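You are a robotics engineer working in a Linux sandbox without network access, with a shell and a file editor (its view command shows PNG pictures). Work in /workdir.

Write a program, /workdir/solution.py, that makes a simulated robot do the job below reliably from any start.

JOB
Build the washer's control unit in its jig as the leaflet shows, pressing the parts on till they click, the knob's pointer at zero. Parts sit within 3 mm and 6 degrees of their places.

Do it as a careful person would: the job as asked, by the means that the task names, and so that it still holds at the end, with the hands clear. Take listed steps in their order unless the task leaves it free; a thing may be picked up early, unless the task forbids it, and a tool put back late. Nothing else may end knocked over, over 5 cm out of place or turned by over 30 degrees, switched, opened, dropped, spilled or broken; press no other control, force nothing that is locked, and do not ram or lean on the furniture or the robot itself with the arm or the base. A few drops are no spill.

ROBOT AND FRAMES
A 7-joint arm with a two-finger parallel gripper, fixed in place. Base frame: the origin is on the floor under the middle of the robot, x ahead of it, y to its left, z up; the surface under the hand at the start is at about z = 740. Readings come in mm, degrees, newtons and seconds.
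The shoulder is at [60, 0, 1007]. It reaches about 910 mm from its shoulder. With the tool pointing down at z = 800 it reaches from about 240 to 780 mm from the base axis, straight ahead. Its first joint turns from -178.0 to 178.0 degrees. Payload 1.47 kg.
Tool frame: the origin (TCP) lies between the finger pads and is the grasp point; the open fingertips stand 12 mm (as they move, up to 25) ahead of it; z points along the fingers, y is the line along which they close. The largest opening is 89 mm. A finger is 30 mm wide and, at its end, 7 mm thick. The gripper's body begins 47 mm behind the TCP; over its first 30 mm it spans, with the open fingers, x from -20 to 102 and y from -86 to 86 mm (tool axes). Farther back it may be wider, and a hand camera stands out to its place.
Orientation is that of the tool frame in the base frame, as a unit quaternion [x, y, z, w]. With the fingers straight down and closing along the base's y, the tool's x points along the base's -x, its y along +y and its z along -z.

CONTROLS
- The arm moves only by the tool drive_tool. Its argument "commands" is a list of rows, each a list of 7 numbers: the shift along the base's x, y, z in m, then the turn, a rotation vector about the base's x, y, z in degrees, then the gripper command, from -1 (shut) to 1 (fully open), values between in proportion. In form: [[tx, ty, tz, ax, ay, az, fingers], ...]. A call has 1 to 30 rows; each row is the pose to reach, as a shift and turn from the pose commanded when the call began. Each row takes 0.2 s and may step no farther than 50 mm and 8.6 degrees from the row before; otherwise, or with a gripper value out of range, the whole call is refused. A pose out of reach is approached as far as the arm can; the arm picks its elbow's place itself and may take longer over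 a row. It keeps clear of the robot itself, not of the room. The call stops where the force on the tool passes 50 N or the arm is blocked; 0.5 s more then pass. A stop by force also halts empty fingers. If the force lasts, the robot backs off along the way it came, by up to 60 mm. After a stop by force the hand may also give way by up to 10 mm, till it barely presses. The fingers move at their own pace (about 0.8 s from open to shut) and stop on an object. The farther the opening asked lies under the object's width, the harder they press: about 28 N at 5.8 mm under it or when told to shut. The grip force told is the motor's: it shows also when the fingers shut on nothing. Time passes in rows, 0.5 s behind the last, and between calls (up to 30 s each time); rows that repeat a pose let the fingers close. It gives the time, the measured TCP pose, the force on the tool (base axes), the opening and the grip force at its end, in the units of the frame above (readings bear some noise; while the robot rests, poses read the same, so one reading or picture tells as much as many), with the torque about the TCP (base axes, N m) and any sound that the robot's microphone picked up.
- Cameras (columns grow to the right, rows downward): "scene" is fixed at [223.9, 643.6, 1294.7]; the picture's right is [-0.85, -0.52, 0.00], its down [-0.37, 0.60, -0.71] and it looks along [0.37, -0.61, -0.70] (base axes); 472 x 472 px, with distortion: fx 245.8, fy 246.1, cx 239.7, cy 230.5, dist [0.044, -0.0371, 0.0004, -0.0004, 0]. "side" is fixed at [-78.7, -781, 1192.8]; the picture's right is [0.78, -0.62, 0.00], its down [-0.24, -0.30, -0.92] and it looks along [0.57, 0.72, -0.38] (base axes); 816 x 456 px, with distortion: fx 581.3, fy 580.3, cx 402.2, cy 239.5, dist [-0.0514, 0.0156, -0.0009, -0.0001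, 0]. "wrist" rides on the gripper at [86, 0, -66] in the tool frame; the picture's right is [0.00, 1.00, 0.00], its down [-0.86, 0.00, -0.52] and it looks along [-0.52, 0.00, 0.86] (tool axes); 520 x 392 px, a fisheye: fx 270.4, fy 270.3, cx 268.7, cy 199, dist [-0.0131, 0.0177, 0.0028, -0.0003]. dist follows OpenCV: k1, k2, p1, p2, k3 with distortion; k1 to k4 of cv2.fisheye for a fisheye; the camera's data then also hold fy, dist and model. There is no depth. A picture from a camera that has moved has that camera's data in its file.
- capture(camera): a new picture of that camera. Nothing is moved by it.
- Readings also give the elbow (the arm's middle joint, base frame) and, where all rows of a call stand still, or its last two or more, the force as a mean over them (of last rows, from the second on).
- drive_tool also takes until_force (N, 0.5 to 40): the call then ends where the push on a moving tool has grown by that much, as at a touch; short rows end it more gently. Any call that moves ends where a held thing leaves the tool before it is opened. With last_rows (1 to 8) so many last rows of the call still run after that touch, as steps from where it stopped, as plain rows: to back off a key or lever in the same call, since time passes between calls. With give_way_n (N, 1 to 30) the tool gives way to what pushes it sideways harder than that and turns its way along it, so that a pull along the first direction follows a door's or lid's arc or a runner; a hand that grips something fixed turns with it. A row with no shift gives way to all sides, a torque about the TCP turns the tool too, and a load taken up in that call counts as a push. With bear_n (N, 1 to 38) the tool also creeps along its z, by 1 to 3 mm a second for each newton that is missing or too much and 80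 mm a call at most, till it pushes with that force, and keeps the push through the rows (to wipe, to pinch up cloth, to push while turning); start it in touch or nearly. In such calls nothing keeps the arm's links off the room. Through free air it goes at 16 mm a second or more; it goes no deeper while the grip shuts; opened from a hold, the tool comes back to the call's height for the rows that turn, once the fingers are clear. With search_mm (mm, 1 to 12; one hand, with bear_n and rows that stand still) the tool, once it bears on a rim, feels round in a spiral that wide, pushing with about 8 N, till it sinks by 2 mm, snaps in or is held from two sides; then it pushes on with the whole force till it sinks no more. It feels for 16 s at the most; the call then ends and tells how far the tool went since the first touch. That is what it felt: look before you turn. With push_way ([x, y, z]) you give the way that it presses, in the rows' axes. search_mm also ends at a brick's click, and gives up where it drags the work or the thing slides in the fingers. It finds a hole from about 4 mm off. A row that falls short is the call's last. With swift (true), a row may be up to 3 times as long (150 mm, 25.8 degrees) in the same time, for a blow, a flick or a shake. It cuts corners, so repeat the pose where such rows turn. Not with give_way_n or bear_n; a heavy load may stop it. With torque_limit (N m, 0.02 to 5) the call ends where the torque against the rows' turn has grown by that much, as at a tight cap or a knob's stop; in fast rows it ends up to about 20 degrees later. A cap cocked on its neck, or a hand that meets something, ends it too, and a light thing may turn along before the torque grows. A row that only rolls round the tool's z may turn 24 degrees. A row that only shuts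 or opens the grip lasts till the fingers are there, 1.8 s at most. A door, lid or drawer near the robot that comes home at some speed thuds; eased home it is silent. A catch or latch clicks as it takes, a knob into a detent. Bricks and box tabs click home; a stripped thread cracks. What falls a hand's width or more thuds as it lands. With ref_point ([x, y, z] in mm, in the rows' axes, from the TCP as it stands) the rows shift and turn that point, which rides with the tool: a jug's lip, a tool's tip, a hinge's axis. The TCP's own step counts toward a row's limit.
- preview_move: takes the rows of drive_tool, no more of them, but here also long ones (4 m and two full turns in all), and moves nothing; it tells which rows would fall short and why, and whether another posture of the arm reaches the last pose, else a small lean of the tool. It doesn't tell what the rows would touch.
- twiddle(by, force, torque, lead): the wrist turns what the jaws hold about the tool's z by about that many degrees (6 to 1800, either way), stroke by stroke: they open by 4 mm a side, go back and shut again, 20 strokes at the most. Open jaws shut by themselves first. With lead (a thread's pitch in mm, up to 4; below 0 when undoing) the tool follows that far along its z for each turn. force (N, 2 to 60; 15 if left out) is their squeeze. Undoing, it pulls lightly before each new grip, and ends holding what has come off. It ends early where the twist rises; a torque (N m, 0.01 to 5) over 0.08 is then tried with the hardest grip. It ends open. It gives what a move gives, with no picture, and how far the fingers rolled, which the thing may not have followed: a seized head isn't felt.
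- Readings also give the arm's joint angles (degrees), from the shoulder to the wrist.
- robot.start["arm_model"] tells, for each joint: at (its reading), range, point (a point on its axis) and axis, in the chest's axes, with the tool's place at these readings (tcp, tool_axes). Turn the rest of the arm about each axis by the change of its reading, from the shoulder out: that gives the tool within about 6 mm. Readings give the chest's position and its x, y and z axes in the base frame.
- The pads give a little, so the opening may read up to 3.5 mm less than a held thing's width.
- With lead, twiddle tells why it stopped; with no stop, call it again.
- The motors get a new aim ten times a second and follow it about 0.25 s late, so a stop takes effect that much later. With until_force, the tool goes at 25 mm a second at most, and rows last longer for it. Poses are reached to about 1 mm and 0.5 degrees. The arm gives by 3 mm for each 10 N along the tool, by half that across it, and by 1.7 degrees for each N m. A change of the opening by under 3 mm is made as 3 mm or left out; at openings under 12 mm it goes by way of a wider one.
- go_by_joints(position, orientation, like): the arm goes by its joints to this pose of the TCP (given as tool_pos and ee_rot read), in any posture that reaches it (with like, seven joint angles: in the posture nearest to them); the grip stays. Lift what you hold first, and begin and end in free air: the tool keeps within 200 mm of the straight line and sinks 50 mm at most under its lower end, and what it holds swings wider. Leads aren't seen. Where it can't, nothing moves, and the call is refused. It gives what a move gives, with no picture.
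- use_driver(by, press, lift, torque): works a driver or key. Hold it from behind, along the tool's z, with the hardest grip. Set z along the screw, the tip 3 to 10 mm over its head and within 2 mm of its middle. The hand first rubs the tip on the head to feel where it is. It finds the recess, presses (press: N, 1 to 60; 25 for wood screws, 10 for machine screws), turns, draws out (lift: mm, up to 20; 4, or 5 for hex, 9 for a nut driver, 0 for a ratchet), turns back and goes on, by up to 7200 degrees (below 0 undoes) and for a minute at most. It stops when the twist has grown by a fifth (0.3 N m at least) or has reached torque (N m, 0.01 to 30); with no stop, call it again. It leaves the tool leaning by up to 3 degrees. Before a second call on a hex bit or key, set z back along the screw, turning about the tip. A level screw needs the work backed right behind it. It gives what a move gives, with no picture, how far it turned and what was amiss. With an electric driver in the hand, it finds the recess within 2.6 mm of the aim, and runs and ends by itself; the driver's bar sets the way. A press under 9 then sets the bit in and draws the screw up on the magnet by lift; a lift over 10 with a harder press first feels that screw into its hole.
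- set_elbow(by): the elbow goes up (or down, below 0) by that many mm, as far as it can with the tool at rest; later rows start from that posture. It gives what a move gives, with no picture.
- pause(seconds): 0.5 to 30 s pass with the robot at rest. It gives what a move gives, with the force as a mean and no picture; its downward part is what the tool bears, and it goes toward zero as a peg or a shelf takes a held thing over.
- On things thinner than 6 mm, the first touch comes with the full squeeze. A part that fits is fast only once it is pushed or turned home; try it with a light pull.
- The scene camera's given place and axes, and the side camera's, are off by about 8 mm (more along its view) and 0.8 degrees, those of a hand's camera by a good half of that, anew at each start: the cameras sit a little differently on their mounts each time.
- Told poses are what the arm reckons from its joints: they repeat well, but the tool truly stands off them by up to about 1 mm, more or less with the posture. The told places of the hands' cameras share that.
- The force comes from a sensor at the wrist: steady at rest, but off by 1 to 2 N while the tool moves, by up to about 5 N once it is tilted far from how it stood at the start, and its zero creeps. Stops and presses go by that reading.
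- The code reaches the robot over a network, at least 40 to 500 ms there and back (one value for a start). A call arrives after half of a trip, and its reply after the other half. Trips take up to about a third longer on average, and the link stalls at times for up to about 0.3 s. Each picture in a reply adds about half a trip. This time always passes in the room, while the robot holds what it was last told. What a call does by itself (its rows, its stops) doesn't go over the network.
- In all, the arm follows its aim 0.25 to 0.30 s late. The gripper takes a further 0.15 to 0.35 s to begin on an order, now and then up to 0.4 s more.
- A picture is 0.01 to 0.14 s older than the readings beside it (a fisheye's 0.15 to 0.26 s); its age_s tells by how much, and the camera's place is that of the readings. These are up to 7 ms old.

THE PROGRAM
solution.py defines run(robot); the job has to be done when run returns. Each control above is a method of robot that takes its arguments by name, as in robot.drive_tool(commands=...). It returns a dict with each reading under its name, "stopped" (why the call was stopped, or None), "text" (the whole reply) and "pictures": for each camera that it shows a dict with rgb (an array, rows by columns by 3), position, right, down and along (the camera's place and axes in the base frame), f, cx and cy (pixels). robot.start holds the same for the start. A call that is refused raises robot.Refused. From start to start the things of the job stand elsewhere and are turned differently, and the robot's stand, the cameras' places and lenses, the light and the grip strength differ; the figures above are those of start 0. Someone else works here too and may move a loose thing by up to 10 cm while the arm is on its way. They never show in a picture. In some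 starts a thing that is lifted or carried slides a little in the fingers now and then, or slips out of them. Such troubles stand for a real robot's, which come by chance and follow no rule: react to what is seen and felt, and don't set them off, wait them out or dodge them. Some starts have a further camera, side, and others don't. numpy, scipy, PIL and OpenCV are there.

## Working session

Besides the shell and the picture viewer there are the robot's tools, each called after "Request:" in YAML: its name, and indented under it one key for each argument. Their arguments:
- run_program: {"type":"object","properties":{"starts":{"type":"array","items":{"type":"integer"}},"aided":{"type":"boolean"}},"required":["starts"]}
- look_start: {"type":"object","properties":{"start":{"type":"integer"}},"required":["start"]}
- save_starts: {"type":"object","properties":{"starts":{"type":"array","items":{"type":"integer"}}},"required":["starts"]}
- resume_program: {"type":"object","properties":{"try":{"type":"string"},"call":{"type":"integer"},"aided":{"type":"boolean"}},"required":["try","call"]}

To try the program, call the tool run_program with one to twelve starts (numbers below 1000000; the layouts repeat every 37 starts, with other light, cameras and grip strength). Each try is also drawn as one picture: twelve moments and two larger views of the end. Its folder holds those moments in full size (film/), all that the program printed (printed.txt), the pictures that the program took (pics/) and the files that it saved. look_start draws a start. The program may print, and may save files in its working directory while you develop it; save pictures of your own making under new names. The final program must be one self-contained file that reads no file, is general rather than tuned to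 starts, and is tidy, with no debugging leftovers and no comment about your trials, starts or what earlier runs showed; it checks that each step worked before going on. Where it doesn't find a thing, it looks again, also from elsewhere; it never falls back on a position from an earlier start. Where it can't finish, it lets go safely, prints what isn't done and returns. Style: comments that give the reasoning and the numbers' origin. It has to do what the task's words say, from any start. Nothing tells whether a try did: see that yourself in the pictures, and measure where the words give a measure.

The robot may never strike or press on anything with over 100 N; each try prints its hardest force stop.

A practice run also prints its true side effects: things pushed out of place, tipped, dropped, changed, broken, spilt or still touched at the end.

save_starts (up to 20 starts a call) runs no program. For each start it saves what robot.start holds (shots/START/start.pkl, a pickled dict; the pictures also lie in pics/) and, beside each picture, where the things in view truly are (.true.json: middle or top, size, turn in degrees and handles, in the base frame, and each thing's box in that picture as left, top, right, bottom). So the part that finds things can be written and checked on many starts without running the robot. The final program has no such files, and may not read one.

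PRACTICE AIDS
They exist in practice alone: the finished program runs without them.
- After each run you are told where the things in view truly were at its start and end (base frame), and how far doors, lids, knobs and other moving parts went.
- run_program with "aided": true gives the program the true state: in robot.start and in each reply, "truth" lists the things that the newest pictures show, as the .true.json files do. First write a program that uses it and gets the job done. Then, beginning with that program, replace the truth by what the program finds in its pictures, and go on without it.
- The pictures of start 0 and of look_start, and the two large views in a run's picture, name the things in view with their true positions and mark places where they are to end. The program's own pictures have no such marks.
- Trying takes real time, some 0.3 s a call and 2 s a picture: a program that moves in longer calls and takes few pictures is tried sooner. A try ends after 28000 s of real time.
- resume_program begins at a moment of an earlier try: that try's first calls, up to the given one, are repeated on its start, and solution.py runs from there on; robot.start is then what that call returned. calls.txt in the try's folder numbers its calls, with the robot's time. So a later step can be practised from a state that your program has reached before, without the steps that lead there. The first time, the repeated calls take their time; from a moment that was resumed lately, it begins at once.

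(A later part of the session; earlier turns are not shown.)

```bash
cd /workdir && cat src/i_plan.py src/j_build.py
```

```text
# ---------------------------------------------------------------- planning

def hand_points(opening):
    """Points on the outside of the fingers, the body and the camera, in the tool frame."""
    tip, inner = tip_depth(opening), opening / 2
    half = np.vstack([
        lattice(np.linspace(-15, 15, 5), (inner, inner + 7.5), tip - np.array([0, 8, 16, 28])),
        lattice((-19, 0, 19), (inner + 20, inner + 36), (tip - 42,)),
        lattice((-20, 10, 40, 70, 102), (0, 43, 86), (-47, -77)),
        lattice((-40, 35, 110), (0, 43, 86), (-85, -120)),
        lattice((-45, 45), (0, 55), (-170,))])
    return np.vstack([half, half * (1, -1, 1)])


def clearance(points, obstacles):
    """The least distance of points from boxes and drums (frame at the middle, half sizes, round)."""
    least = np.inf
    for frame, half, is_round in obstacles:
        local = np.abs(apply(inverse(frame), points))
        if is_round:
            local = np.c_[np.hypot(local[:, 0], local[:, 1]), 0 * local[:, 1], local[:, 2]]
        over = local - half
        least = min(least, (np.linalg.norm(np.maximum(over, 0), axis=1) + np.minimum(over.max(1), 0)).min())
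    return least


def bulk(kind, frame):
    """A thing as an obstacle."""
    length, width, height = kind.size
    tab = 19 if kind is HOUSING else 0
    return frame @ shift(-tab / 2, 0, height / 2), np.array([length + tab, width, height]) / 2, kind.round


def bulk_points(kind, frame):
    middle, half, _ = bulk(kind, frame)
    return apply(middle, lattice(*(np.linspace(-h, h, int(h / 6) + 2) for h in half)))


@dataclass
class Grasp:
    tool: np.ndarray
    width: float
    use: str            # 'seat': straight to its seat; 'flip': to stand it up; 'shift': to lay it nearer
    cost: float = 0.0
    slack: float = 12.0  # how much wider than the part the fingers come

    @property
    def opening(self):
        return self.width + self.slack


class Planner:
    """Chooses grasps, resting places and routes that the arm reaches and that touch nothing."""

    TRAVEL = 150.0      # the TCP's height in transit: the fingertips pass 58 mm over the finished unit
    APPROACH = 32.0     # the last stretch to a part goes along the fingers

    def __init__(self, kinematics, bench):
        self.kinematics, self.bench = kinematics, bench

    def raised(self, tool):
        return shift(z=max(0.0, self.bench.level + self.TRAVEL - tool[2, 3])) @ tool

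    def furniture(self):
        bench = self.bench
        fixed = [(pose(self.kinematics.shoulder - 150 * UP), np.array([100, 100, 260]), True)]    # the arm's foot
        if bench.leaflet is not None:
            fixed.append((bench.leaflet @ LEAFLET_LEAN @ shift(0, 90, 155), np.array([218, 96, 168]), False))
        if bench.jig is not None:
            fixed.append(bulk(JIG, bench.jig))
            fixed.append((bench.jig @ shift(z=34), np.array([130, 30, 34]), False))     # room for the unit
        return fixed

    def obstacles(self, but=None):
        return self.furniture() + [bulk(thing.kind, thing.frame) for thing in self.bench.things if thing is not but]

    def arm_clearance(self, joints, obstacles):
        """How far the forearm and wrist, taken as 55 mm thick all round, are from the bench and obstacles."""
        _, points, _ = self.kinematics.forward(joints)
        points = np.vstack([np.linspace(points[3], points[5], 7), np.linspace(points[5], points[6], 3)])
        return min(clearance(points, obstacles[1:]), points[:, 2].min() - self.bench.level) - 55

    def room(self, tool, opening, obstacles):
        """The hand's clearance on its way in to a pose; None if the arm can't work there."""
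        own = hand_points(opening)
        points = apply(tool, np.vstack([own - (0, 0, back) for back in (0, 16, self.APPROACH)]))
        room = clearance(points, obstacles)
        body = apply(tool, own[own[:, 2] < -30])
        if room < 0.5 or body[:, 2].min() < self.bench.level + 8:
            return None
        joints = self.kinematics.solve(tool)
        if joints is None or self.arm_clearance(joints, obstacles) < 10:
            return None
        return room if self.kinematics.solve(self.hover(tool)) is not None else None

    def hover(self, tool, kind=None):
        """Where the last look at a part is taken. The camera has to stand back to see a long one's near end."""
        return self.raised(tool @ shift(35 * bool(kind and kind.long and tool[2, 2] < -0.99), 0, -110))

    def set_down(self, tool, width, height):
        """The tool moved up or down till the lowest corner of the shut fingers is so high over the bench."""
        corners = apply(tool, lattice((-15, 15), (-width / 2 - 4, width / 2 + 4), (tip_depth(width),)))
        return shift(z=self.bench.level + height - corners[:, 2].min()) @ tool

    def grasps(self, thing):
        """All the ways of taking a thing, with a cost for leaning."""
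        kind, frame = thing.kind, thing.frame
        x, length, width, height = kind.body
        middle = apply(frame, (x, 0, height / 2))
        across = heading(frame[:3, 1]) - 90
        ways = [(middle, across + turned, width, kind is not KNOB, 12) for turned in (0, 180)]
        if thing.upright and kind.round:
            # The knob's pointer is measured best when it points at the camera.
            ways += [(middle, across + turned, width, kind is not KNOB or turned == 90, 12)
                     for turned in range(15, 360, 15) if turned != 180]
        elif thing.upright and not kind.long:
            ways += [(middle, across + turned, length, kind.period == 90, 12) for turned in (90, 270)]
        elif thing.upright and kind is FASCIA:
            # Side-on at the end of the reach, the hand leans too far for the whole width:
            # one finger then goes into the window, and the 21 mm of rail are pinched.
            ways += [(apply(frame, (0, 19 * side, 0)), across + turned, 21, False, 7)
                     for side in (-1, 1) for turned in (0, 180)]
        for point, yaw, span, fits_seat, slack in ways:
            if thing.upright and fits_seat:
                yield Grasp(self.set_down(hand(point, yaw), span, kind.tips), span, 'seat')
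            if not thing.upright and abs(frame[2, 2]) < 0.3:
                yield self.flip(thing, middle, yaw, span)
            top = kind.body[3] if thing.upright else 2 * (middle[2] - self.bench.level)
            low = 2 if not kind.long else kind.tips if slack == 12 else 8
            for lean, side in product((-20, -10, 0, 10, 20, 28, 36, 44, 52), (0, -8, 8, -16, 16, -24, 24)):
                # A sideways lean lifts one fingertip; it still has to reach 6 mm down the part.
                if side and (kind.round or low + (span + 4) * np.sin(np.radians(abs(side))) > top - (6 if slack == 12 else 0)):
                    continue
                tool = hand(point, yaw, lean) @ spin(x=side)
                # Leaning, the pad's lower corner is brought to the part, rather than its middle.
                touch = apply(tool, (np.clip(-lean / 2, -10, 10), 0, tip_depth(span) - 4))
                tool = self.set_down(shift(*(point - touch)[:2]) @ tool, span, low)
                yield Grasp(tool, span, 'shift', 200 + abs(lean) + 2 * abs(side) + 40 * (slack < 12), slack)

    def flip(self, thing, middle, yaw, span):
        """A grasp of a lying part from its top end, such that a quarter turn stands it up.

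        The turn is shared out as 28 and 62 degrees of lean: on the camera's side the
        hand can't go lower than that. The fingers' end cuts across the part's corner,
        2 mm inside both the side that lies on the bench and the foot.
        """
        camera_at_top = direction(yaw) @ thing.frame[:3, 2] > 0
        tool = self.set_down(hand(middle, yaw, -28 if camera_at_top else 62), span, 2)
        corners = apply(inverse(thing.frame) @ tool, lattice((-15, 15), (0,), (tip_depth(span),)))
        return Grasp(shift(*thing.frame[:3, 2] * (2 - corners[:, 2].min())) @ tool, span, 'flip', 100)

    def plan(self, thing, joints):
        """The best grasp and, unless it serves for the seat, where to set the thing down. None if there is none."""
        obstacles, best = self.obstacles(but=thing), None
        for grasp in sorted(self.grasps(thing), key=lambda grasp: grasp.cost):
            if best and grasp.cost >= best[0]:
                break
            room = self.room(grasp.tool, grasp.opening, obstacles)
            if room is None:
                continue
            roll = self.kinematics.solve(grasp.tool)[6]
            cost = grasp.cost + 6 * max(0.0, 8 - room) + (abs(roll) + abs(roll - joints[6])) / 30
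            if best is None or cost < best[0]:
                place = None if grasp.use == 'seat' else self.resting_place(thing, grasp)
                if grasp.use == 'seat' or place is not None:
                    best = (cost, grasp, place)
        return best and best[1:]

    def resting_place(self, thing, grasp, carried=False):
        """A free spot within easy reach where the grasp can leave the thing and the next can take it."""
        kinematics, bench = self.kinematics, self.bench
        held, obstacles = inverse(grasp.tool) @ thing.frame, self.obstacles(but=thing)
        rest = np.eye(4) if grasp.use == 'flip' or carried else shift(*-thing.middle[:2], -bench.level) @ thing.frame
        spots = [kinematics.at_polar(radius, bearing, bench.level)
                 for radius in range(360, 661, 30) for bearing in range(-90, 121, 4)]
        for spot in sorted((spot for spot in spots if bench.on_mat(spot, 60)),
                           key=lambda spot: np.linalg.norm(spot - thing.middle) + abs(kinematics.radius(spot) - 520)):
            if clearance(spot[None] + 8 * UP, obstacles) < 40:
                continue
            outward = kinematics.bearing(spot) - yaw_of(rest @ inverse(held))
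            for turned in (0, 30, -30, 60, -60, 90, -90):
                frame = flat(*spot, outward + turned) @ rest
                points = bulk_points(thing.kind, frame)
                if (clearance(points, obstacles) > 28 and all(bench.on_mat(p, 30) for p in points[[0, -1]])
                        and (self.room(frame @ inverse(held), grasp.opening, obstacles) or 0) > 8
                        and any(later.use != 'shift' and self.room(later.tool, later.opening, obstacles)
                                for later in self.grasps(Thing(thing.kind, frame)))):
                    return frame
        return None

    def route(self, start, end, points):
        """Postures from one to the other, such that the points (tool frame) clear the furniture.

        The arm may go directly, draw in before or after it swings round, or both.
        """
        furniture, tucked = self.furniture(), self.kinematics.solve(
            hand(self.kinematics.at_polar(430, 0, self.bench.level + self.TRAVEL + 30), 0))
        facing = lambda posture, other: np.r_[other[0], posture[1:6], other[6]]
        routes = []
        for stops in ([], [facing(end, start)], [facing(start, end)], [facing(tucked, start), facing(tucked, end)]):
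            stops = [start, *stops, end]
            postures = np.vstack([np.linspace(a, b, int(np.abs(b - a).max() / 6) + 2) for a, b in zip(stops, stops[1:])])
            swept = np.vstack([apply(self.kinematics.forward(posture)[0], points) for posture in postures])
            routes.append((min(clearance(swept, furniture), swept[:, 2].min() - self.bench.level - 30), stops))
            if routes[-1][0] > 25:
                break
        stops = max(routes, key=lambda route: route[0])[1]
        # go_by_joints keeps within 200 mm of the straight line, which holds for swings of up to 70 degrees.
        return [posture for a, b in zip(stops, stops[1:])
                for posture in np.linspace(a, b, int(abs(b[0] - a[0]) / 70) + 2)[1:]]


# ---------------------------------------------------------------- the job

class Stuck(Exception):
    """The job can't go on."""


class Builder:
    CAMERA = np.array([86, 0, -66])     # in the tool frame, from the task

    def __init__(self, robot):
        self.arm = Arm(robot)
        self.kinematics = self.arm.kinematics
        self.bench = Bench(level=740.0)     # the task's rough figure, till the fingers have felt it
        self.planner = Planner(self.kinematics, self.bench)
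        self.unit = {}      # the jig and the long parts in it, by kind
        self.held = None    # the part in the fingers, with its frame in the tool's
        self.grasp = None

    def say(self, *words):
        pass

    # ------------------------------------------------------------ moving and looking

    def travel(self, target):
        """Straight up, by the joints to over the target, and straight down."""
        arm, planner = self.arm, self.planner
        if arm.aim[2, 3] < planner.raised(arm.aim)[2, 3] - 1:
            arm.line(planner.raised(arm.aim), 40)
        points = hand_points(arm.opening)[::3]
        if self.held:
            points = np.vstack([points, bulk_points(self.held.kind, self.held.frame)[::5]])
        posture = self.kinematics.solve(planner.raised(target))
        if posture is None:
            return False
        return all(arm.by_joints(stop) for stop in planner.route(arm.joints, posture, points)) and arm.line(target, 40)

    def look(self):
        view = self.bench.balance(self.arm.look())
        if not self.held:
            self.bench.update(view)
        return view

    def overlook(self, radius, bearing, lean):
        """A picture from 330 mm over the bench, as a list of one; empty if the arm can't get there."""
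        eye = self.kinematics.at_polar(radius, bearing, self.bench.level + 330)
        self.arm.open_to(89)
        return [self.arm.look()] if self.travel(hand(eye, bearing, lean) @ shift(*-self.CAMERA)) else []

    def sweep(self, offset=0.0):
        """Pictures of all that the arm reaches, in a near and a far ring."""
        return [view for radius, lean, bearings in ((390, 15, range(-50, 91, 35)), (530, 43, range(95, -56, -30)))
                for bearing in bearings for view in self.overlook(radius, bearing + offset, lean)]

    def take_stock(self, views):
        """Finds the loose parts in a sweep's pictures."""
        bench = self.bench
        plan = Plan(views, self.kinematics.shoulder, 960, bench.level + 8)
        wanted = [kind for kind in (HOUSING, BOARD, FASCIA) if kind not in self.unit]
        bench.things = [thing for thing in (bench.find_long(kind, plan, views) for kind in wanted) if thing]
        for view in views:
            bench.update(view)
        self.say('stock', len(bench.things), bench.things)
        return plan

    def survey(self):
        bench = self.bench
        for offset in (0, 17, -17):
            views = self.sweep(offset)
            bench.learn_mat(views)
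            views = [bench.balance(view) for view in views]
            plan = Plan(views, self.kinematics.shoulder, 960, bench.level + 8)
            jig, bench.leaflet = bench.find_long(JIG, plan, views), bench.find_leaflet(plan, views)
            if jig and self.calibrate(jig.frame):
                break
        else:
            raise Stuck('the jig was not found')
        for view in views:
            view.remount(self.arm.mount)
        bench.edge = plan.outline()
        plan = self.take_stock(views)
        bench.leaflet = bench.find_leaflet(plan, views)

    def calibrate(self, jig):
        """Feels the jig's height, and finds how the camera sits from pictures of the jig."""
        arm, bench = self.arm, self.bench
        yaw, views = yaw_of(jig), []
        for x, height, turned, lean in ((-30, 150, 0, 0), (-90, 70, 0, 0), (0, 150, 90, 25), (90, 70, 180, 0), (30, 150, 180, 0)):
            if self.travel(hand(apply(jig, (x, 0, 8)), yaw + turned, lean) @ shift(z=-height)):
                views.append(arm.look())
        arm.open_to(18)
        plate = hand(apply(jig, (0, 0, 8 + tip_depth(18))), yaw + 180)
        arm.line(shift(z=15) @ plate, 40)
        touched = not arm.line(shift(z=-15) @ plate, 3, until_force=3)
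        # The arm gives by 0.3 mm for each newton, and the readings tell that.
        level = arm.tool[2, 3] - tip_depth(arm.opening) - 8
        arm.line(shift(z=30) @ plate)
        if not touched:
            return False
        bench.level = jig[2, 3] = level
        mount, frame, support = fit_mount(views, JIG.shape, jig)
        self.say('calibrated', level, mount[:3, 3], turn_of(mount), frame[:2, 3], yaw_of(frame), support)
        if support > 0.5:
            arm.mount, bench.jig = mount, frame
            self.unit = {JIG: Thing(JIG, frame)}
        return support > 0.5

    # ------------------------------------------------------------ picking up

    def find(self, kind):
        """The loose part of this kind that is nearest to the jig; if none is known, the bench is searched again."""
        for offset in (None, 17, -17, 0):
            if offset is not None:
                self.take_stock([self.bench.balance(view) for view in self.sweep(offset)])
            things = [thing for thing in self.bench.things if thing.kind is kind]
            if things:
                return min(things, key=lambda thing: gap(thing.frame, self.bench.jig) - 300 * thing.belief)
        raise Stuck(f'no {kind.name} was found')

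    def look_round(self, kind, point):
        """Looks over the surroundings of a place where a part was lost from sight."""
        bench, radius = self.bench, self.kinematics.radius(point)
        lean = np.interp(radius, (300, 500, 800), (15, 31, 50))
        views = [bench.balance(view) for view in
                 self.overlook(np.clip(radius, 390, 530), self.kinematics.bearing(point), lean)]
        for view in views:
            bench.update(view)
        if views and kind.long:
            thing = bench.find_long(kind, Plan(views, point, 320, bench.level + 8), views)
            bench.things += [thing] if thing else []
        self.say('looked round', [thing for thing in bench.things if thing.kind is kind])

    def look_again(self, thing):
        """The part as a new picture shows it, or None if it is not there."""
        bench, kind = self.bench, thing.kind
        thing.distance = np.inf
        view = self.look()
        near = [other for other in bench.things if other.kind is kind and gap(other.frame, thing.frame) < 130]
        seen = min(near, key=lambda other: gap(other.frame, thing.frame), default=None)
        if seen is thing:
            # It makes no spot of its own if it is long, or joins a finger or a neighbour in the picture.
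            turning = 2.5 if kind.long else 12 if kind.period else 0
            thing.frame, thing.belief = fit(view, kind.shape, thing.frame, (6, 6, 0, 0, 0, turning),
                                            thing.frame[:3, :3] if kind.long else np.eye(3))
            self.say('refitted', thing)
            if thing.belief < 0.45:
                bench.things.remove(thing)
                seen = None
        elif thing in bench.things:
            bench.things.remove(thing)
        if seen is None:
            self.look_round(kind, thing.middle)
        return seen

    def fetch(self, kind):
        """Takes a part as its seat needs it, first standing it up or bringing it nearer if need be."""
        arm, planner, thing = self.arm, self.planner, None
        for _ in range(12):
            thing = thing or self.find(kind)
            plan = planner.plan(thing, arm.joints)
            if plan is None:
                raise Stuck(f'the {kind.name} is out of reach')
            arm.open_to(plan[0].opening)
            hover = planner.hover(plan[0].tool, kind)
            thing = self.travel(hover) and self.look_again(thing)
            plan = thing and planner.plan(thing, arm.joints)
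            self.say('seen', kind.name, thing, plan)
            if not plan:
                continue
            grasp, place = plan
            # The picture must be fresh when the fingers go down; after a long way, another is taken.
            step = inverse(hover) @ planner.hover(grasp.tool, kind)
            if np.linalg.norm(step[:3, 3]) > 45 or np.linalg.norm(turn_of(step)) > 35 or not self.grip(thing, grasp):
                continue
            if place is None:
                return
            thing = self.lay_down(place)
        raise Stuck(f'the {kind.name} could not be picked up')

    def grip(self, thing, grasp):
        arm = self.arm
        arm.open_to(grasp.opening)
        before = grasp.tool @ shift(z=-self.planner.APPROACH)
        arm.line(before, 35)
        # A stop within 2 mm of the end is the fingertips on the mat, not on a part.
        if not arm.line(grasp.tool, 5, until_force=5):
            if np.linalg.norm((grasp.tool - arm.tool)[:3, 3]) > 2.5:
                self.say('descent stopped', (grasp.tool - arm.tool)[:3, 3])
                arm.line(before)
                return False
            arm.line(shift(z=1) @ arm.tool)
        arm.open_to(0)
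        arm.stay(1)
        self.say('gripped', arm.opening, grasp.width, arm.reply['grasp_force'], (inverse(grasp.tool) @ arm.tool)[:3, 3])
        if abs(arm.opening - grasp.width) > 3.5:
            arm.open_to(max(arm.opening + 6, grasp.opening))
            arm.stay(1)
            arm.line(before)
            return False
        # The pads centre and square the part; along them, it stays where it was.
        along = (inverse(arm.tool) @ grasp.tool)[:3, 3] * (1, 0, 1)
        self.held = Thing(thing.kind, shift(*along) @ inverse(grasp.tool) @ thing.frame)
        self.grasp, arm.load = grasp, arm.opening
        self.bench.things.remove(thing)
        self.refit_held(self.look(), True)
        return True

    def lay_down(self, place):
        """Sets the held part down on the bench, by touch. Returns it as a loose thing."""
        arm, kind = self.arm, self.held.kind
        tool = place @ inverse(self.held.frame)
        if self.travel(shift(z=26) @ tool):
            self.refit_held(self.look(), True)
            arm.line(shift(z=-4) @ tool, 4, until_force=4)
            self.say('laid', (arm.tool - tool)[:3, 3], arm.reply['force'], arm.opening)
        thing = Thing(kind, place)
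        self.let_go(self.grasp.opening)
        self.bench.things.append(thing)
        return thing

    def let_go(self, opening):
        arm = self.arm
        self.held = arm.load = None
        arm.open_to(opening)
        arm.stay(1)
        arm.line(arm.aim @ shift(z=-self.planner.APPROACH), 16)

    # ------------------------------------------------------------ fitting

    def carried(self):
        return self.held and Thing(self.held.kind, self.arm.tool @ self.held.frame)

    def refit_base(self, view, base):
        """The housing and what is in it have a millimetre of play, so they are measured before each part."""
        covers = [(thing.shape, thing.frame) for thing in (*self.unit.values(), self.carried()) if thing and thing is not base]
        frame, support = fit(view, base.shape, base.frame, (2.5, 2.5, 0, 0, 0, 0.8), base.frame[:3, :3], covers)
        self.say('base', base.kind.name, (inverse(self.bench.jig) @ frame)[:2, 3], yaw_of(inverse(self.bench.jig) @ frame), support)
        if support > 0.45:
            base.frame = frame
        return support > 0.45

    def refit_held(self, view, only=False):
        held, tool, words = self.held, self.arm.tool, []
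        for play in ((5, 0, 5, 0, 10, 0), (4, 1, 0, 0, 0, 8 if held.kind is KNOB else 3 if held.kind.period else 0)):
            frame, support = fit(view, held.kind.shape, tool @ held.frame, play, tool[:3, :3])
            change = inverse(tool) @ frame
            words += [(change - held.frame)[:3, 3], turn_of(change[:3, :3] @ held.frame[:3, :3].T), support]
        self.say('held', *words)
        if support > 0.45 and not only:
            held.frame = change

    def seated(self, seat):
        """The tool's pose with the held part on the seat: fingers across the unit, the camera over its middle."""
        held, kind = self.held.frame, self.held.kind
        turns = np.arange(0, 360, kind.period) if kind.period else [
            half - yaw_of(inverse(held)) for half in (0, 180)]
        inward = -np.sign(apply(inverse(self.bench.jig), seat[:3, 3])[0] + 5) * seat[:3, 0]
        return max((seat @ spin(z=turned) @ inverse(held) for turned in turns), key=lambda tool: tool[:3, 0] @ inward)

    def insert(self, kind, base, x, z):
        """Sets the held part on its seat and presses it home."""
        arm = self.arm
        if not self.travel(shift(z=26) @ self.seated(base.frame @ shift(x, 0, z))):
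            return False
        view = self.look()
        if not kind.long:
            self.refit_base(view, base)
        self.refit_held(view)
        target = self.seated(base.frame @ shift(x, 0, z))
        height = lambda: arm.tool[2, 3] - target[2, 3]
        state = lambda name: self.say(name, (inverse(target) @ arm.tool)[:3, 3] * (1, 1, -1), turn_of(inverse(target) @ arm.tool), arm.reply['force'], arm.clicks - clicks, arm.opening)
        clicks = arm.clicks
        arm.sink(target, 18, 4)
        state('touch')
        arm.stay(5, bear_n=14, give_way_n=1)
        state('light')
        if height() > 2.8:
            arm.stay(3, bear_n=14, search_mm=4)
            state('search')
        for force in (28, 37):
            if height() < 2.8 and arm.clicks == clicks and kind not in (HOUSING, BOARD):
                arm.stay(5, bear_n=force, give_way_n=1)
                state('press')
        arm.stay(4, bear_n=1, give_way_n=1)
        state('unloaded')
        home = arm.clicks > clicks or kind in (HOUSING, BOARD) and height() < 1.8
        if not home:
            arm.line(shift(z=26) @ target)
            return False
        if kind.long:
            frame = self.carried().frame
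            self.unit[kind] = Thing(kind, flat(*frame[:2, 3], base.frame[2, 3] + z, yaw_of(frame)))
        else:
            base.shape = base.shape.joined(kind.shape, x, z)
        self.let_go(arm.opening + 8)
        return True

    def inspect(self, kind, base, x, z):
        """Looks along the whole unit, and measures it."""
        arm, jig = self.arm, self.bench.jig
        yaw = yaw_of(jig) + (0 if arm.aim[:3, 0] @ jig[:3, 0] > 0 else 180)
        arm.open_to(89)
        arm.line(hand(jig[:3, 3] + 165 * UP + 35 * direction(yaw), yaw), 40)
        view = self.look()
        for each in (FASCIA,) if FASCIA in self.unit else (HOUSING, BOARD):
            if each in self.unit:
                self.refit_base(view, self.unit[each])
        if not kind.long:
            frame, support = fit(view, kind.shape, base.frame @ shift(x, 0, z), (3, 3, 0, 0, 0, 10 if kind.period else 0), jig[:3, :3])
            self.say('inspected', (inverse(base.frame @ shift(x, 0, z)) @ frame)[:2, 3], yaw_of(inverse(base.frame) @ frame), support)

    def build(self, step):
        kind, onto, x, z = step
        for _ in range(5):
            try:
                self.fetch(kind)
                if any(self.insert(kind, self.unit[onto], x, z) for _ in range(2)):
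                    return self.inspect(kind, self.unit[onto], x, z)
                self.lay_down(self.planner.resting_place(self.carried(), Grasp(self.arm.tool, self.grasp.width, 'shift'), True))
            except Dropped:
                point, self.held = self.carried().middle, None
                self.say('DROPPED', point)
                self.look_round(kind, point)
        raise Stuck(f'the {kind.name} did not go home')


def run(robot):
    builder, done = Builder(robot), 0
    try:
        builder.survey()
        for step in STEPS:
            builder.build(step)
            done += 1
    except Stuck as trouble:
        print(f'Stopped: {trouble}. Not fitted:', ', '.join(step[0].name for step in STEPS[done:]))
```

```bash
cd /workdir && cat dev/debug.py dev/core.py dev/ev.py dev/t_bench.py; ls runs; df -h /workdir | tail -1
```

```text
# ---- development only
import pickle as _pk, time as _time
np.set_printoptions(precision=2, suppress=True, linewidth=200)
_LOG = open('log.txt', 'w'); _VIEWS = []
def _fmt(w):
    if isinstance(w, (float, np.floating)): return f'{w:.2f}'
    if isinstance(w, Thing): return f'<{w.kind.name} {w.frame[:2,3].round(1)} {yaw_of(w.frame @ spin(y=0 if w.upright else -90)):.0f} {"" if w.upright else "LYING "}b={w.belief:.2f}>'
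    if isinstance(w, Grasp): return f'<{w.use} yaw {heading(w.tool[:3,1])-90:.0f} lean {np.degrees(np.arcsin(w.tool[2,0])):.0f}/{np.degrees(np.arcsin(w.tool[2,1])):.0f}>'
    if isinstance(w, np.ndarray) and w.shape == (4, 4): return f'[{w[:3,3].round(1)}]'
    if isinstance(w, (tuple, list)): return '(' + ' '.join(_fmt(x) for x in w) + ')'
    return str(w)
def _say(self, *words):
    print(f'{self.arm.reply["clock"]:6.1f} c{self.arm.calls} v{len(_VIEWS)-1}', *map(_fmt, words), file=_LOG, flush=True)
Builder.say = _say
Arm.calls = 0
_note, _look, _build, _run = Arm.note, Arm.look, Builder.build, run
def _n(self, reply):
    self.calls += 1
    heard = [l for l in reply['text'].splitlines() if l.startswith('heard') and 'snap' not in l]
    if heard or reply['stopped'] and 'changed by as much' not in reply['stopped']:
        print(f'{reply["clock"]:6.1f} c{self.calls} !!', reply['stopped'], heard, reply['grip_width'], file=_LOG, flush=True)
    return _note(self, reply)
def _l(self):
    self.calls += 1
    reply = self.robot.capture(camera='wrist'); picture = reply['pictures']['wrist']
    b = _B[0]
    if b.held and reply.get('truth'):
        c = b.carried(); mid = apply(c.frame, (-9.5 if c.kind is HOUSING else 0, 0, c.kind.size[2] / 2))
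        T = reply['truth']; T = T['things'] if isinstance(T, dict) else T
        t = min(T, key=lambda t: np.linalg.norm(np.array(t['centre']) - mid)) if T else None
        if t and np.linalg.norm(np.array(t['centre']) - mid) < 30:
            b.say('   truth in tool', t['name'], (np.array(t['centre']) - mid) @ self.tool[:3, :3], wrap(t.get('yaw', 0) - yaw_of(c.frame), c.kind.period or 1), t.get('tilt'))
    _VIEWS.append(dict(pic=picture, tool=self.tool, w=self.opening, mount=self.mount, level=b.bench.level, mat=b.bench.mat, truth=reply.get('truth'), leaflet=b.bench.leaflet, edge=b.bench.edge, done=list(_DONE),
                       held=b.held and (b.held.kind.name, b.held.frame.copy()), unit=[(t.kind.name, t.frame.copy()) for t in b.unit.values()],
                       things=[(t.kind.name, t.frame.copy()) for t in b.bench.things]))
    _pk.dump(_VIEWS[-1], open(f'v{len(_VIEWS)-1:03d}.pkl', 'wb'))
    return View(picture, self.tool, self.opening, self.mount)
def _b(self, step):
    self.say('=====', step[0].name, step[2])
    _build(self, step); _DONE.append(STEPS.index(step))
_DONE = []
_B = []
_init = Builder.__init__
def _i(self, robot):
    _init(self, robot); _B.append(self)
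Arm.note, Arm.look, Builder.build, Builder.__init__ = _n, _l, _b, _i
def run(robot):
    _go = robot.go_by_joints
    def go(**k):
        try: return _go(**k)
        except robot.Refused as e:
            _B[0].say('!! REFUSED', e, np.array(k['position']), np.array(k['like']), _B[0].arm.joints); raise
    robot.go_by_joints = go
    t = _time.time()
    _run(robot)
    _B[0].say('END', _time.time() - t, _time.process_time())
import glob,pickle,sys,os,json,time
for _f in sorted(glob.glob('/workdir/src/[a-y]_*.py')): exec(compile(open(_f).read(),_f,'exec'))
np.set_printoptions(precision=2,suppress=True,linewidth=170)
def loadview(f,mount=np.eye(4)):
    d=pickle.load(open(f,'rb'))
    return View(d['pic'],pose(d['tool_pos'],Rotation.from_quat(d['ee_rot']).as_matrix()),d['w'],mount)
def draw(v,es,frames,k=4,pad=15,full=False):
    px=np.vstack([e.pixels for e in es if len(e.pixels)])
    lo=np.maximum(px.min(0).astype(int)-pad,0); hi=np.minimum(px.max(0).astype(int)+pad,v.rgb.shape[1::-1])
    if full: lo=np.zeros(2,int); hi=np.array(v.rgb.shape[1::-1])
    im=(255*(v.rgb[lo[1]:hi[1],lo[0]:hi[0],::-1]/255.)**.65).astype(np.uint8)
    im=cv2.resize(im,None,fx=k,fy=k,interpolation=cv2.INTER_CUBIC)
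    for e,f in zip(es,frames):
        if not len(e.points): continue
        for p,s in zip(v.project(apply(f,e.points)),e.support(f)):
            q=((p-lo+.5)*k-.5).round().astype(int); cv2.circle(im,tuple(q.tolist()),1,(0,int(255*s),int(255*(1-s))),-1)
    return im
def sheet(ims,f,w=1600,h=None):
    if h: ims=[cv2.resize(i,(max(1,int(i.shape[1]*h/i.shape[0])),h),interpolation=cv2.INTER_AREA) for i in ims]
    rows=[[]]
    for i in ims:
        if rows[-1] and sum(j.shape[1] for j in rows[-1])+i.shape[1]>w: rows.append([])
        rows[-1].append(i)
    W=max(sum(j.shape[1] for j in r) for r in rows); out=[]
    for r in rows:
        H=max(j.shape[0] for j in r); a=np.zeros((H,W,3),np.uint8); x=0
        for j in r: a[:j.shape[0],x:x+j.shape[1]]=j; x+=j.shape[1]
        out.append(a)
    cv2.imwrite(f,np.vstack(out))
def survey(s,mount=np.eye(4)):
    f=sorted(glob.glob(f'/workdir/runs/*_start{s}/survey.pkl'))[0]
    return [View(d['pic'],pose(d['tool_pos'],Rotation.from_quat(d['ee_rot']).as_matrix()),d['w'],mount) for d in pickle.load(open(f,'rb'))]
def truth(s):
    T=[]
    for f in sorted(glob.glob(f'/workdir/shots/{s}/pics/*.true.json')):
        for t in json.load(open(f))['things']:
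            if not any(u['name']==t['name'] and u['centre']==t['centre'] for u in T): T.append(t)
    return T
KINDS={k.name:k for k in SMALL_KINDS+(HOUSING,BOARD,FASCIA,JIG)}
def dv(run,n):
    d=pickle.load(open(f'/workdir/runs/{run}/v{n:03d}.pkl','rb')); v=View(d['pic'],d['tool'],d['w'],d['mount']); v.d=d
    v.unit=[Thing(KINDS[a],b) for a,b in d['unit']]; v.things=[Thing(KINDS[a],b) for a,b in d['things']]
    v.held=d['held'] and Thing(KINDS[d['held'][0]],d['tool']@d['held'][1])
    v.bench=Bench(d['level']); v.bench.mat=d['mat']; v.bench.edge=np.float32([[[-2e3,-2e3]],[[2e3,-2e3]],[[2e3,2e3]],[[-2e3,2e3]]])
    if d['mat'] is not None: v.bench.balance(v)
    for i in d.get('done',[]):
        k,o,x,z=STEPS[i]
        if not k.long:
            t=[t for t in v.unit if t.kind is o][0]; t.shape=t.shape.joined(k.shape,x,z)
    v.bench.jig=v.unit[0].frame if v.unit else None; v.bench.leaflet=d.get('leaflet'); v.bench.things=v.things
    if d.get('edge') is not None: v.bench.edge=d['edge']
    v.covers=lambda but:[(t.shape,t.frame) for t in v.unit+[v.held] if t and t is not but]
    return v
def plain(v,k=1):
    return cv2.resize((255*(v.rgb[...,::-1]/255.)**.7).astype(np.uint8),None,fx=k,fy=k,interpolation=cv2.INTER_CUBIC)
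def crop(v,p,r=35,k=6):
    c=v.project(np.array(p,float)).round().astype(int); im=cv2.copyMakeBorder(plain(v),r,r,r,r,0)
    return cv2.resize(im[c[1]:c[1]+2*r,c[0]:c[0]+2*r],None,fx=k,fy=k,interpolation=cv2.INTER_CUBIC)
"""Prints the unusual lines of logs."""
import sys,re,glob
import numpy as np
for run in sorted(sum((glob.glob(f'/workdir/runs/{a}') for a in sys.argv[1:]),[])):
    L=open(run+'/log.txt').read().splitlines(); print('##',run.split('/')[-1],L[-1][:60]); part=''; last=None; n=0
    for l in L:
        show=False
        if '=====' in l: part=l.split('===== ')[1]; continue
        if any(k in l for k in ('!!','DROP','looked round','descent','search','SLID','NOTE')): show=True
        if 'truth in tool' in l:
            v=np.array(re.search(r'\[(.*?)\]',l).group(1).split(),float); show=np.abs(v).max()>1.6
        if ' seen ' in l and 'None' in l.split('>')[0]: show=True
        if ' refitted ' in l and float(re.search(r'b=([\d.]+)',l).group(1))<.5: show=True
        if ' base ' in l and float(l.split()[-1])<.45: show=True
        if ' touch ' in l:
            v=np.array(re.search(r'\[(.*?)\]',l).group(1).split(),float); show=v[2]>(11 if 'knob' in part else 7 if 'housing' in part else 3.6)
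        if ' stock ' in l and int(l.split()[4])!=18 and not part: print('   stock',l.split()[4])
        if show:
            n+=1
            if n<14: print('  ',part[:9],'|',re.sub(r'\s+',' ',l)[:150])
import core
from core import *
core.DEBUG=False
NAME={HOUSING:'unit housing',BOARD:'circuit board',FASCIA:'fascia',CAPACITOR:'purple capacitor',RED_CAP:'red button cap',GREY_CAP:'grey button cap'}
for s in map(int,sys.argv[1:]):
    t0=time.time(); vs=survey(s); T=truth(s); b=Bench(740); b.learn_mat(vs); [b.balance(v) for v in vs]
    plan=Plan(vs,(60,0),960,748); b.edge=plan.outline(); o=[]
    core.DEBUG=True
    for k in (JIG,HOUSING,BOARD,FASCIA):
        th=b.find_long(k,plan,vs)
        if th is None: o.append(k.name+' NONE'); continue
        if k is JIG: jig=th.frame; o.append(f'jig {jig[:2,3]} {yaw_of(jig):.1f} s={th.belief:.2f}'); continue
        t=[t for t in T if t['name']==NAME[k]][0]; d=inverse(flat(*t['centre'],t['yaw']))@th.frame
        o.append(f'{k.name[:5]} {d[:2,3].round()} {yaw_of(d):.0f} s={th.belief:.2f}')
    t1=time.time(); bad=[]; good=[]
    for v in vs:
        for m,mask in b.spots(v):
            th=b.recognise(v,mask)
            t=min(T,key=lambda t:np.hypot(*(m[:2]-t['centre'][:2]))); near=np.hypot(*(m[:2]-t['centre'][:2]))<25
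            if th is None: bad.append(('none',t['name'] if near else m.round())); continue
            ok=(NAME.get(th.kind,th.kind.name)==t['name']) if near else th.kind in (GREY_CAP,GREEN_CAP)
            if ok and near and th.kind.period and th.kind is not SELECTOR and abs(wrap(yaw_of(th.frame)-t['yaw'],th.kind.period))>12: bad.append(('yaw',th.kind.name,round(th.belief,2),int(np.linalg.norm(m-v.eye))))
            if ok and th.kind is SELECTOR and th.upright: ok=False
            if ok: good.append(th.belief)
            else: bad.append((th.kind.name,round(th.belief,2),t['name'] if near else m.round(),int(np.linalg.norm(m-v.eye))))
    print(s,*o,sep=' | '); print('   ',len(good),np.percentile(good,[0,10,50]),str(bad).replace('np.float64',''),f'{t1-t0:.1f}s {time.time()-t1:.1f}s')
003_start2
004_start0
005_start0
006_start0
007_start0
008_start0
009_start0
010_start0
011_start0
011_start1
011_start2
011_start3
011_start4
011_start5
011_start6
011_start7
011_start8
012_start0
013_start0
014_start0
014_start1
015_start2
015_start3
015_start4
015_start5
015_start6
015_start7
015_start8
015_start9
/dev/vda        252G  2.6G   79G   4% /
```

View /workdir/start0/pics/000_scene.png

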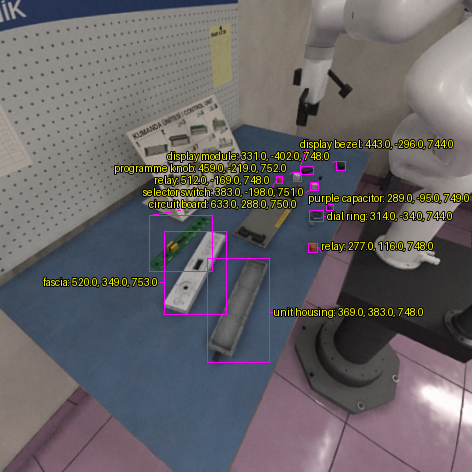

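```bash
cd /workdir && python3 dev/ev.py '014_*' '015_*' | cut -c1-190; ls runs/015_start2 | head; sed -n 1,60p runs/015_start2/log.txt | cut -c1-200
```

```text
## 014_start0  573.2 c412 v101 END 403.85 23.71
   housing 0 |  95.8 c68 v18 touch [-0.47 1.22 7.7 ] [-0.08 0.41 0.24] (0.00 0.20 -0.10) 0 58.70
   housing 0 |  109.2 c70 !! stopped in row 3: it sank and bears again, or is held from two sides; the commanded pose is now the measured one [] 58.7
   housing 0 |  109.2 c70 v18 search [ 2.93 -1.28 -0.1 ] [ 0.16 -5.68 -0.09] (0.20 0.20 0.70) 0 58.70
   circuit b |  130.6 c86 v21 truth in tool circuit board [-0.07 -0.39 4.31] -0.40 (246.00 46.00 20.00)
   relay 86 |  348.2 c234 v52 touch [0.32 0.91 4.1 ] [ 0.08 -0.08 -0.18] (0.20 0.30 0.00) 0 19.10
   display b |  462.3 c310 !! the held thing left the tool; the commanded pose is now the measured one ['heard: thud'] 0.0
   display b |  462.3 c310 v67 DROPPED [ 465.54 -242.16 869.66]
   display b |  466.4 c313 v68 looked round ()
   display b |  500.2 c346 v79 !! REFUSED it found no way there; nothing moved [ 186.73 -298.32 984.06] [-67. -42.66 0. 154.44 0.01 53.21 -0.01] [-37.3 -8.4 -1.3 148
## 014_start1  696.9 c497 v105 END 511.94 23.70
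   display m |  268.8 c198 v44 truth in tool display module [0.83 0.07 2.61] -0.32 (44.00 22.00 17.00)
   display m |  271.9 c200 v45 touch [-0.63 0.52 7.5 ] [0.32 0.16 0.26] (-0.60 -0.10 0.50) 0 22.00
   display m |  290.3 c202 v45 search [ 2.76 -0.71 3.7 ] [-0.49 -2.11 -0.88] (4.80 0.20 5.20) 0 22.00
   display m |  296.1 c208 v45 truth in tool display module [-2.23 0.1 2.22] -0.39 (44.00 22.00 17.00)
   display m |  299.3 c210 v46 touch [0.74 0.58 6. ] [ 0.08 0.41 -0.08] (0.20 1.40 0.00) 0 22.00
   relay 62 |  350.7 c250 !! None ['heard: pop'] 18.7
   relay 110 |  401.4 c286 v62 touch [-0.2 0.13 3.7 ] [ 0.16 -0. 0.28] (-0.10 0.00 0.10) 0 19.10
   red cap - |  586.7 c415 v88 touch [ 0.03 -0.5 4.8 ] [-0.08 0.24 0.09] (0.00 -0.90 0.70) 0 13.60
## 015_start2  959.0 c614 v129 END 811.82 33.02
   housing 0 |  94.9 c68 v17 truth in tool unit housing [0.12 0.19 3.09] 0.03 0
   housing 0 |  98.1 c70 v18 touch [-0.48 0.06 9.5 ] [ 0.17 -0.19 -0.14] (-0.30 -0.30 -0.80) 0 58.90
   housing 0 |  106.4 c77 v18 truth in tool unit housing [0.64 0.13 3.25] 0.03 0
   housing 0 |  109.8 c79 v19 touch [-0.69 0.41 9.6 ] [-0.32 0.13 0.37] (-1.10 0.40 -0.50) 0 58.90
   housing 0 |  119.9 c81 !! stopped in row 3: it sank and bears again, or is held from two sides; the commanded pose is now the measured one [] 58.9
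   housing 0 |  119.9 c81 v19 search [-0.34 -0.93 2.1 ] [-0.27 0.24 -0.61] (0.00 -0.10 0.00) 0 58.90
   housing 0 |  127.5 c87 v19 truth in tool unit housing [ 0.45 -0.05 2.47] 0.08 1
   circuit b |  203.9 c140 v30 looked round ()
   circuit b |  203.9 c140 v30 seen circuit board None None
   relay 62 |  454.1 c304 !! stopped in row 3: it sank and bears again, or is held from two sides; the commanded pose is now the measured one [] 18.9
   relay 62 |  454.1 c304 v67 search [0.44 0.16 0.5 ] [-0.3 -0.13 -0.03] (-0.50 -0.20 1.40) 1 18.90
   fascia 0 |  555.0 c374 v81 truth in tool fascia [-0.47 -0.46 2.31] 0.13 0
   fascia 0 |  558.4 c376 v82 touch [ 0.15 -0.03 7.8 ] [-0.02 0.26 0.03] (0.00 0.40 0.50) 0 58.90
## 015_start3  104.9 c76 v19 END 100.15 12.63
## 015_start4  762.7 c502 v106 END 616.26 26.71
   circuit b |  137.1 c95 v23 base housing [ 0.06 -0.74] 0.11 0.42
   display m |  275.6 c185 v41 base housing [ 0.5 -0.79] 0.15 0.44
   relay 86 |  417.4 c278 v60 base housing [ 0.57 -0.77] 0.10 0.44
   green cap |  754.5 c496 v105 touch [ 0.83 -0.11 4.2 ] [ 0. -0. 0.05] (-0.70 -0.30 -0.50) 0 13.60
## 015_start5  760.4 c537 v114 END 651.99 29.83
   housing 0 |  89.8 c65 !! stopped in row 5: the held thing left the tool; the commanded pose is now the measured one ['heard: thud'] 48.2
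   housing 0 |  89.8 c65 v17 DROPPED [107.44 441.07 872.35]
   housing 0 |  93.4 c68 v18 looked round (<housing [110.2 445.7] 131 b=0.54>)
   display m |  266.3 c186 v42 truth in tool display module [-1.63 0.11 0.2 ] -0.33 0
   fascia 0 |  427.4 c299 v65 truth in tool fascia [-0.04 0.25 4.67] -0.07 0
   display b |  504.3 c354 v76 truth in tool display bezel [-1.62 -0.14 0.84] 0.03 0
   grey cap  |  635.7 c446 v95 truth in tool grey button cap [1.96 0.85 0.18] -0.34 1
## 015_start6  239.8 c195 v56 END 216.06 26.79
   stock 17
   circuit b |  120.5 c87 v21 truth in tool circuit board [ 0.69 -0.26 2.93] -0.44 3
   circuit b |  123.9 c89 v22 touch [-0.27 -0.63 6.5 ] [-0.02 0.26 0.13] (0.00 0.20 -0.10) 0 22.00
   capacitor |  166.1 c129 v34 !! REFUSED it found no way there; nothing moved [ 186.63 -298.12 983.87] [-67.01 -42.67 0. 154.47 0. 53.2 -0.01] [-33.6 -8.5 -5.8 148.
## 015_start7  470.3 c356 v89 END 387.48 30.66
   stock 17
   selector  |  214.8 c152 v34 truth in tool selector switch [-1.64 -0.81 0.51] -0.08 0
   relay 62 |  307.0 c216 v48 touch [-0.13 0.43 3.7 ] [-0.04 -0.11 -0.25] (0.10 0.30 0.20) 0 18.90
   relay 110 |  398.5 c290 v67 !! REFUSED it found no way there; nothing moved [ 186.73 -298.12 984.36] [-67.02 -42.68 0. 154.41 0.01 53.27 -0.03] [-36.1 -8.5 -2.1 1
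## 015_start8  805.7 c486 v107 END 668.32 25.07
   selector  |  202.6 c123 v29 !! REFUSED it found no way there; nothing moved [464.75 294.11 889.95] [ 57.68 13.97 0. 128.26 -76.5 64.49 137.59] [ 53.1 -23.5 -3.3 1
   display m |  269.9 c162 v37 touch [0.59 0.88 3.9 ] [-0. 0.16 0.01] (0.10 0.20 0.20) 0 21.90
   display m |  274.2 c164 !! stopped in row 3: it sank and bears again, or is held from two sides; the commanded pose is now the measured one [] 21.9
   display m |  274.2 c164 v37 search [0.1 0.48 0.2 ] [-0.32 -0. 0.01] (-0.60 0.30 0.50) 1 21.90
   programme |  635.8 c385 v86 search [-1.35 -1.75 0.8 ] [ 0.11 0. -0.13] (-1.00 1.10 6.30) 0 26.90
## 015_start9  842.7 c521 v112 END 697.50 27.16
   selector  |  229.2 c155 v40 !! REFUSED it found no way there; nothing moved [595.42 74.1 889.78] [ -13.63 36.64 0. 92.82 54.02 88.55 -134.97] [ -1.9 20.8 1.3 105.
   fascia 0 |  473.0 c306 v70 truth in tool fascia [-0. -0.23 5.32] 0.35 0
   fascia 0 |  476.8 c308 v71 touch [ 0.08 -0.31 7.4 ] [0.08 0.24 0.16] (0.40 0.00 0.80) 0 58.80
   fascia 0 |  495.6 c310 v71 search [-1.42 -0.01 5.2 ] [ 0.65 0.49 -0.33] (3.80 2.70 6.90) 0 58.80
   fascia 0 |  502.2 c316 v71 truth in tool fascia [2.24 0.24 9.72] -0.32 0
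   fascia 0 |  505.7 c318 v72 touch [-1.32 -0.21 11.4 ] [ 0.08 0.08 -0.01] (1.40 1.90 0.30) 0 58.80
   fascia 0 |  524.4 c320 v72 search [-3.91 -1.53 11.4 ] [-1.13 0.16 0.48] (-8.40 -5.70 11.60) 0 58.80
   fascia 0 |  533.3 c326 v72 truth in tool fascia [ 2.63 -0.1 10.33] 0.02 0
   green cap |  834.0 c515 v111 touch [ 0.03 -0.01 3.7 ] [0.08 0.08 0.1 ] (0.80 -0.20 0.50) 0 13.60
calls.txt
film
film.png
log.txt
pics
printed.txt
solution.py
v000.pkl
v001.pkl
v002.pkl
  68.8 c56 v15 calibrated 740.00 [ 0.87 -1.21 -4.32] [0.11 0.4  0.44] [364.75 491.97] -45.17 0.78
  68.8 c56 v15 stock 18 (<housing [ 87.7 574.7] -46 b=0.56> <circuit board [170.4 716.5] -58 b=0.83> <fascia [303.5 759.1] -35 b=0.65> <display module [577.7  54.7] 73 b=0.69> <programme knob [561.9 2
  68.8 c56 v15 ===== housing 0
  82.4 c60 v16 refitted <housing [ 87.8 573.1] -46 b=0.63>
  82.4 c60 v16 seen housing <housing [ 87.8 573.1] -46 b=0.63> (<seat yaw -46 lean 0/0> None)
  88.3 c63 v16 gripped 58.90 59.40 27.90 [ 0.46  0.2  -0.34]
  88.3 c64 v16    truth in tool unit housing [ 0.15 -0.31  0.2 ] 0.05 0
  88.3 c64 v17 held [ 0.06 -0.   -0.21] [ 0.    0.05 -0.  ] 0.56 [-0.1   0.18 -0.  ] [-0.    0.    0.01] 0.56
  94.9 c68 v17    truth in tool unit housing [0.12 0.19 3.09] 0.03 0
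  94.9 c68 v18 held [-0.37  0.    2.95] [-0.   -0.43 -0.  ] 0.60 [ 2.85  0.49 -0.  ] [0.   0.   0.62] 0.35
  98.1 c70 v18 touch [-0.48  0.06  9.5 ] [ 0.17 -0.19 -0.14] (-0.30 -0.30 -0.80) 0 58.90
  99.8 c71 v18 light [-0.13 -0.16  2.7 ] [-0.02  0.26 -0.14] (-0.30 -1.20 10.80) 0 58.90
 101.3 c72 v18 unloaded [-0.56 -1.71  3.1 ] [-0.48  0.33 -0.14] (1.10 3.10 -0.10) 0 58.90
 106.4 c77 v18    truth in tool unit housing [0.64 0.13 3.25] 0.03 0
 106.4 c77 v19 held [0.25 0.   2.44] [-0.   -0.11 -0.  ] 0.60 [3.79 0.4  0.  ] [-0.   -0.    0.53] 0.18
 109.8 c79 v19 touch [-0.69  0.41  9.6 ] [-0.32  0.13  0.37] (-1.10 0.40 -0.50) 0 58.90
 111.5 c80 v19 light [0.16 0.55 6.9 ] [-0.04  0.51  0.22] (0.30 -0.60 11.60) 0 58.90
 119.9 c81 !! stopped in row 3: it sank and bears again, or is held from two sides; the commanded pose is now the measured one [] 58.9
 119.9 c81 v19 search [-0.34 -0.93  2.1 ] [-0.27  0.24 -0.61] (0.00 -0.10 0.00) 0 58.90
 121.4 c82 v19 unloaded [ 0.01 -0.86  2.9 ] [-0.34 -0.23 -0.25] (-0.40 0.00 0.60) 0 58.90
 127.5 c87 v19    truth in tool unit housing [ 0.45 -0.05  2.47] 0.08 1
 127.5 c87 v20 held [-0.35  0.    2.59] [-0.   -0.54 -0.  ] 0.53 [ 1.33 -0.28  0.  ] [-0.   -0.    0.19] 0.38
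 130.2 c88 v20 laid [0.19 1.64 2.2 ] (0.00 -0.40 0.80) 58.90
 136.7 c94 v21 refitted <housing [131.4 506.9] -68 b=0.62>
 136.7 c94 v21 seen housing <housing [131.4 506.9] -68 b=0.62> (<seat yaw -68 lean 0/0> None)
 142.7 c97 v21 gripped 58.90 59.40 27.80 [ 0.13 -0.03 -0.84]
 142.7 c98 v21    truth in tool unit housing [0.19 0.26 0.21] 0.14 0
 142.7 c98 v22 held [ 0.37 -0.   -0.31] [ 0.   -0.28 -0.  ] 0.55 [0.29 0.17 0.  ] [-0.   0.   0.1] 0.55
 149.0 c102 v22    truth in tool unit housing [0.75 0.14 0.1 ] 0.03 0
 149.0 c102 v23 held [-0.09  0.   -0.21] [ 0.   -0.44  0.  ] 0.56 [-0.11  0.06  0.  ] [-0.   -0.    0.18] 0.51
 152.4 c104 v23 touch [0.59 0.54 6.4 ] [ 0.3   0.12 -0.06] (-0.40 -1.20 0.40) 0 58.90
 154.1 c105 v23 light [-0.4  -1.58 -0.6 ] [0.26 0.02 0.04] (0.90 0.60 5.50) 0 58.90
 155.7 c106 v23 unloaded [-0.32 -1.65 -0.5 ] [0.   0.   0.04] (1.70 2.40 -0.10) 0 58.90
 160.7 c110 v24 base housing [ 0.04 -0.59] 0.03 0.54
 160.7 c110 v24 ===== circuit board 0
 166.1 c113 v25 refitted <circuit board [170.7 716.7] -58 b=0.86>
 166.1 c113 v25 seen circuit board <circuit board [170.7 716.7] -58 b=0.86> (<shift yaw -58 lean 20/0> [[135.2 534.6 740. ]])
 171.9 c116 v25 gripped 22.10 22 28.00 [ 0.   -0.49  0.1 ]
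 171.9 c117 v25    truth in tool circuit board [0.54 0.12 0.25] 0.15 0
 171.9 c117 v26 held [-0.19  0.    0.01] [-0.    0.27  0.  ] 0.64 [-0.18  0.28  0.  ] [ 0.  0. -0.] 0.76
 177.7 c121 v26    truth in tool circuit board [-0.41  0.11 -0.25] -0.06 0
 177.7 c121 v27 held [-0.02 -0.    0.21] [ 0.    0.37 -0.  ] 0.60 [0.12 0.   0.  ] [ 0.    0.   -0.13] 0.74
 180.5 c122 v27 laid [ 0.01  0.25 -0.1 ] (0.30 0.40 0.50) 22.10
 187.5 c128 v28 refitted <circuit board [135.5 535.1] -68 b=0.85>
 187.5 c128 v28 seen circuit board <circuit board [135.5 535.1] -68 b=0.85> (<seat yaw -68 lean 0/0> None)
 193.2 c131 v28 gripped 0.00 22 21.50 [ 0.03 -0.   -0.32]
 203.9 c140 v30 looked round ()
 203.9 c140 v30 seen circuit board None None
 241.2 c174 v41 stock 17 (<circuit board [192.  469.8] -68 b=0.81> <fascia [303.  758.5] -35 b=0.59> <display module [577.4  54.7] 74 b=0.71> <relay [491.1 245.8] 84 b=0.62> <grey cap [391. 347.] 0 b=
 254.6 c178 v42 refitted <circuit board [191.6 470.4] -68 b=0.78>
 254.6 c178 v42 seen circuit board <circuit board [191.6 470.4] -68 b=0.78> (<seat yaw -68 lean 0/0> None)
 260.2 c181 v42 gripped 22.10 22 27.50 [-0.09  0.11  0.18]
 260.2 c182 v42    truth in tool circuit board [-0.51 -0.1   0.03] -0.33 0
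 260.2 c182 v43 held [ 0.17  0.   -0.59] [-0.    0.12 -0.  ] 0.66 [-0.15 -0.01  0.  ] [-0.   -0.    0.23] 0.71
 265.0 c186 v43    truth in tool circuit board [-0.37  0.13 -0.26] 0.03 0
 265.0 c186 v44 held [ 0.44  0.   -1.12] [0.   0.28 0.  ] 0.68 [-0.36 -0.13  0.  ] [ 0.   -0.    0.43] 0.55
 268.9 c188 v44 touch [-0.04  0.72  0.2 ] [-0.32  0.13  0.32] (-0.20 0.30 0.20) 0 22.10
 270.6 c189 v44 light [0.1  1.15 0.  ] [-0.21  0.09  0.21] (-1.20 -1.70 12.40) 0 22.10
 272.3 c190 v44 unloaded [-0.38 -1.19  0.3 ] [-0.04 -0.11  0.21] (1.50 1.40 1.40) 0 22.10
 276.6 c194 v45 base housing [ 0.16 -1.73] 0.09 0.52
```

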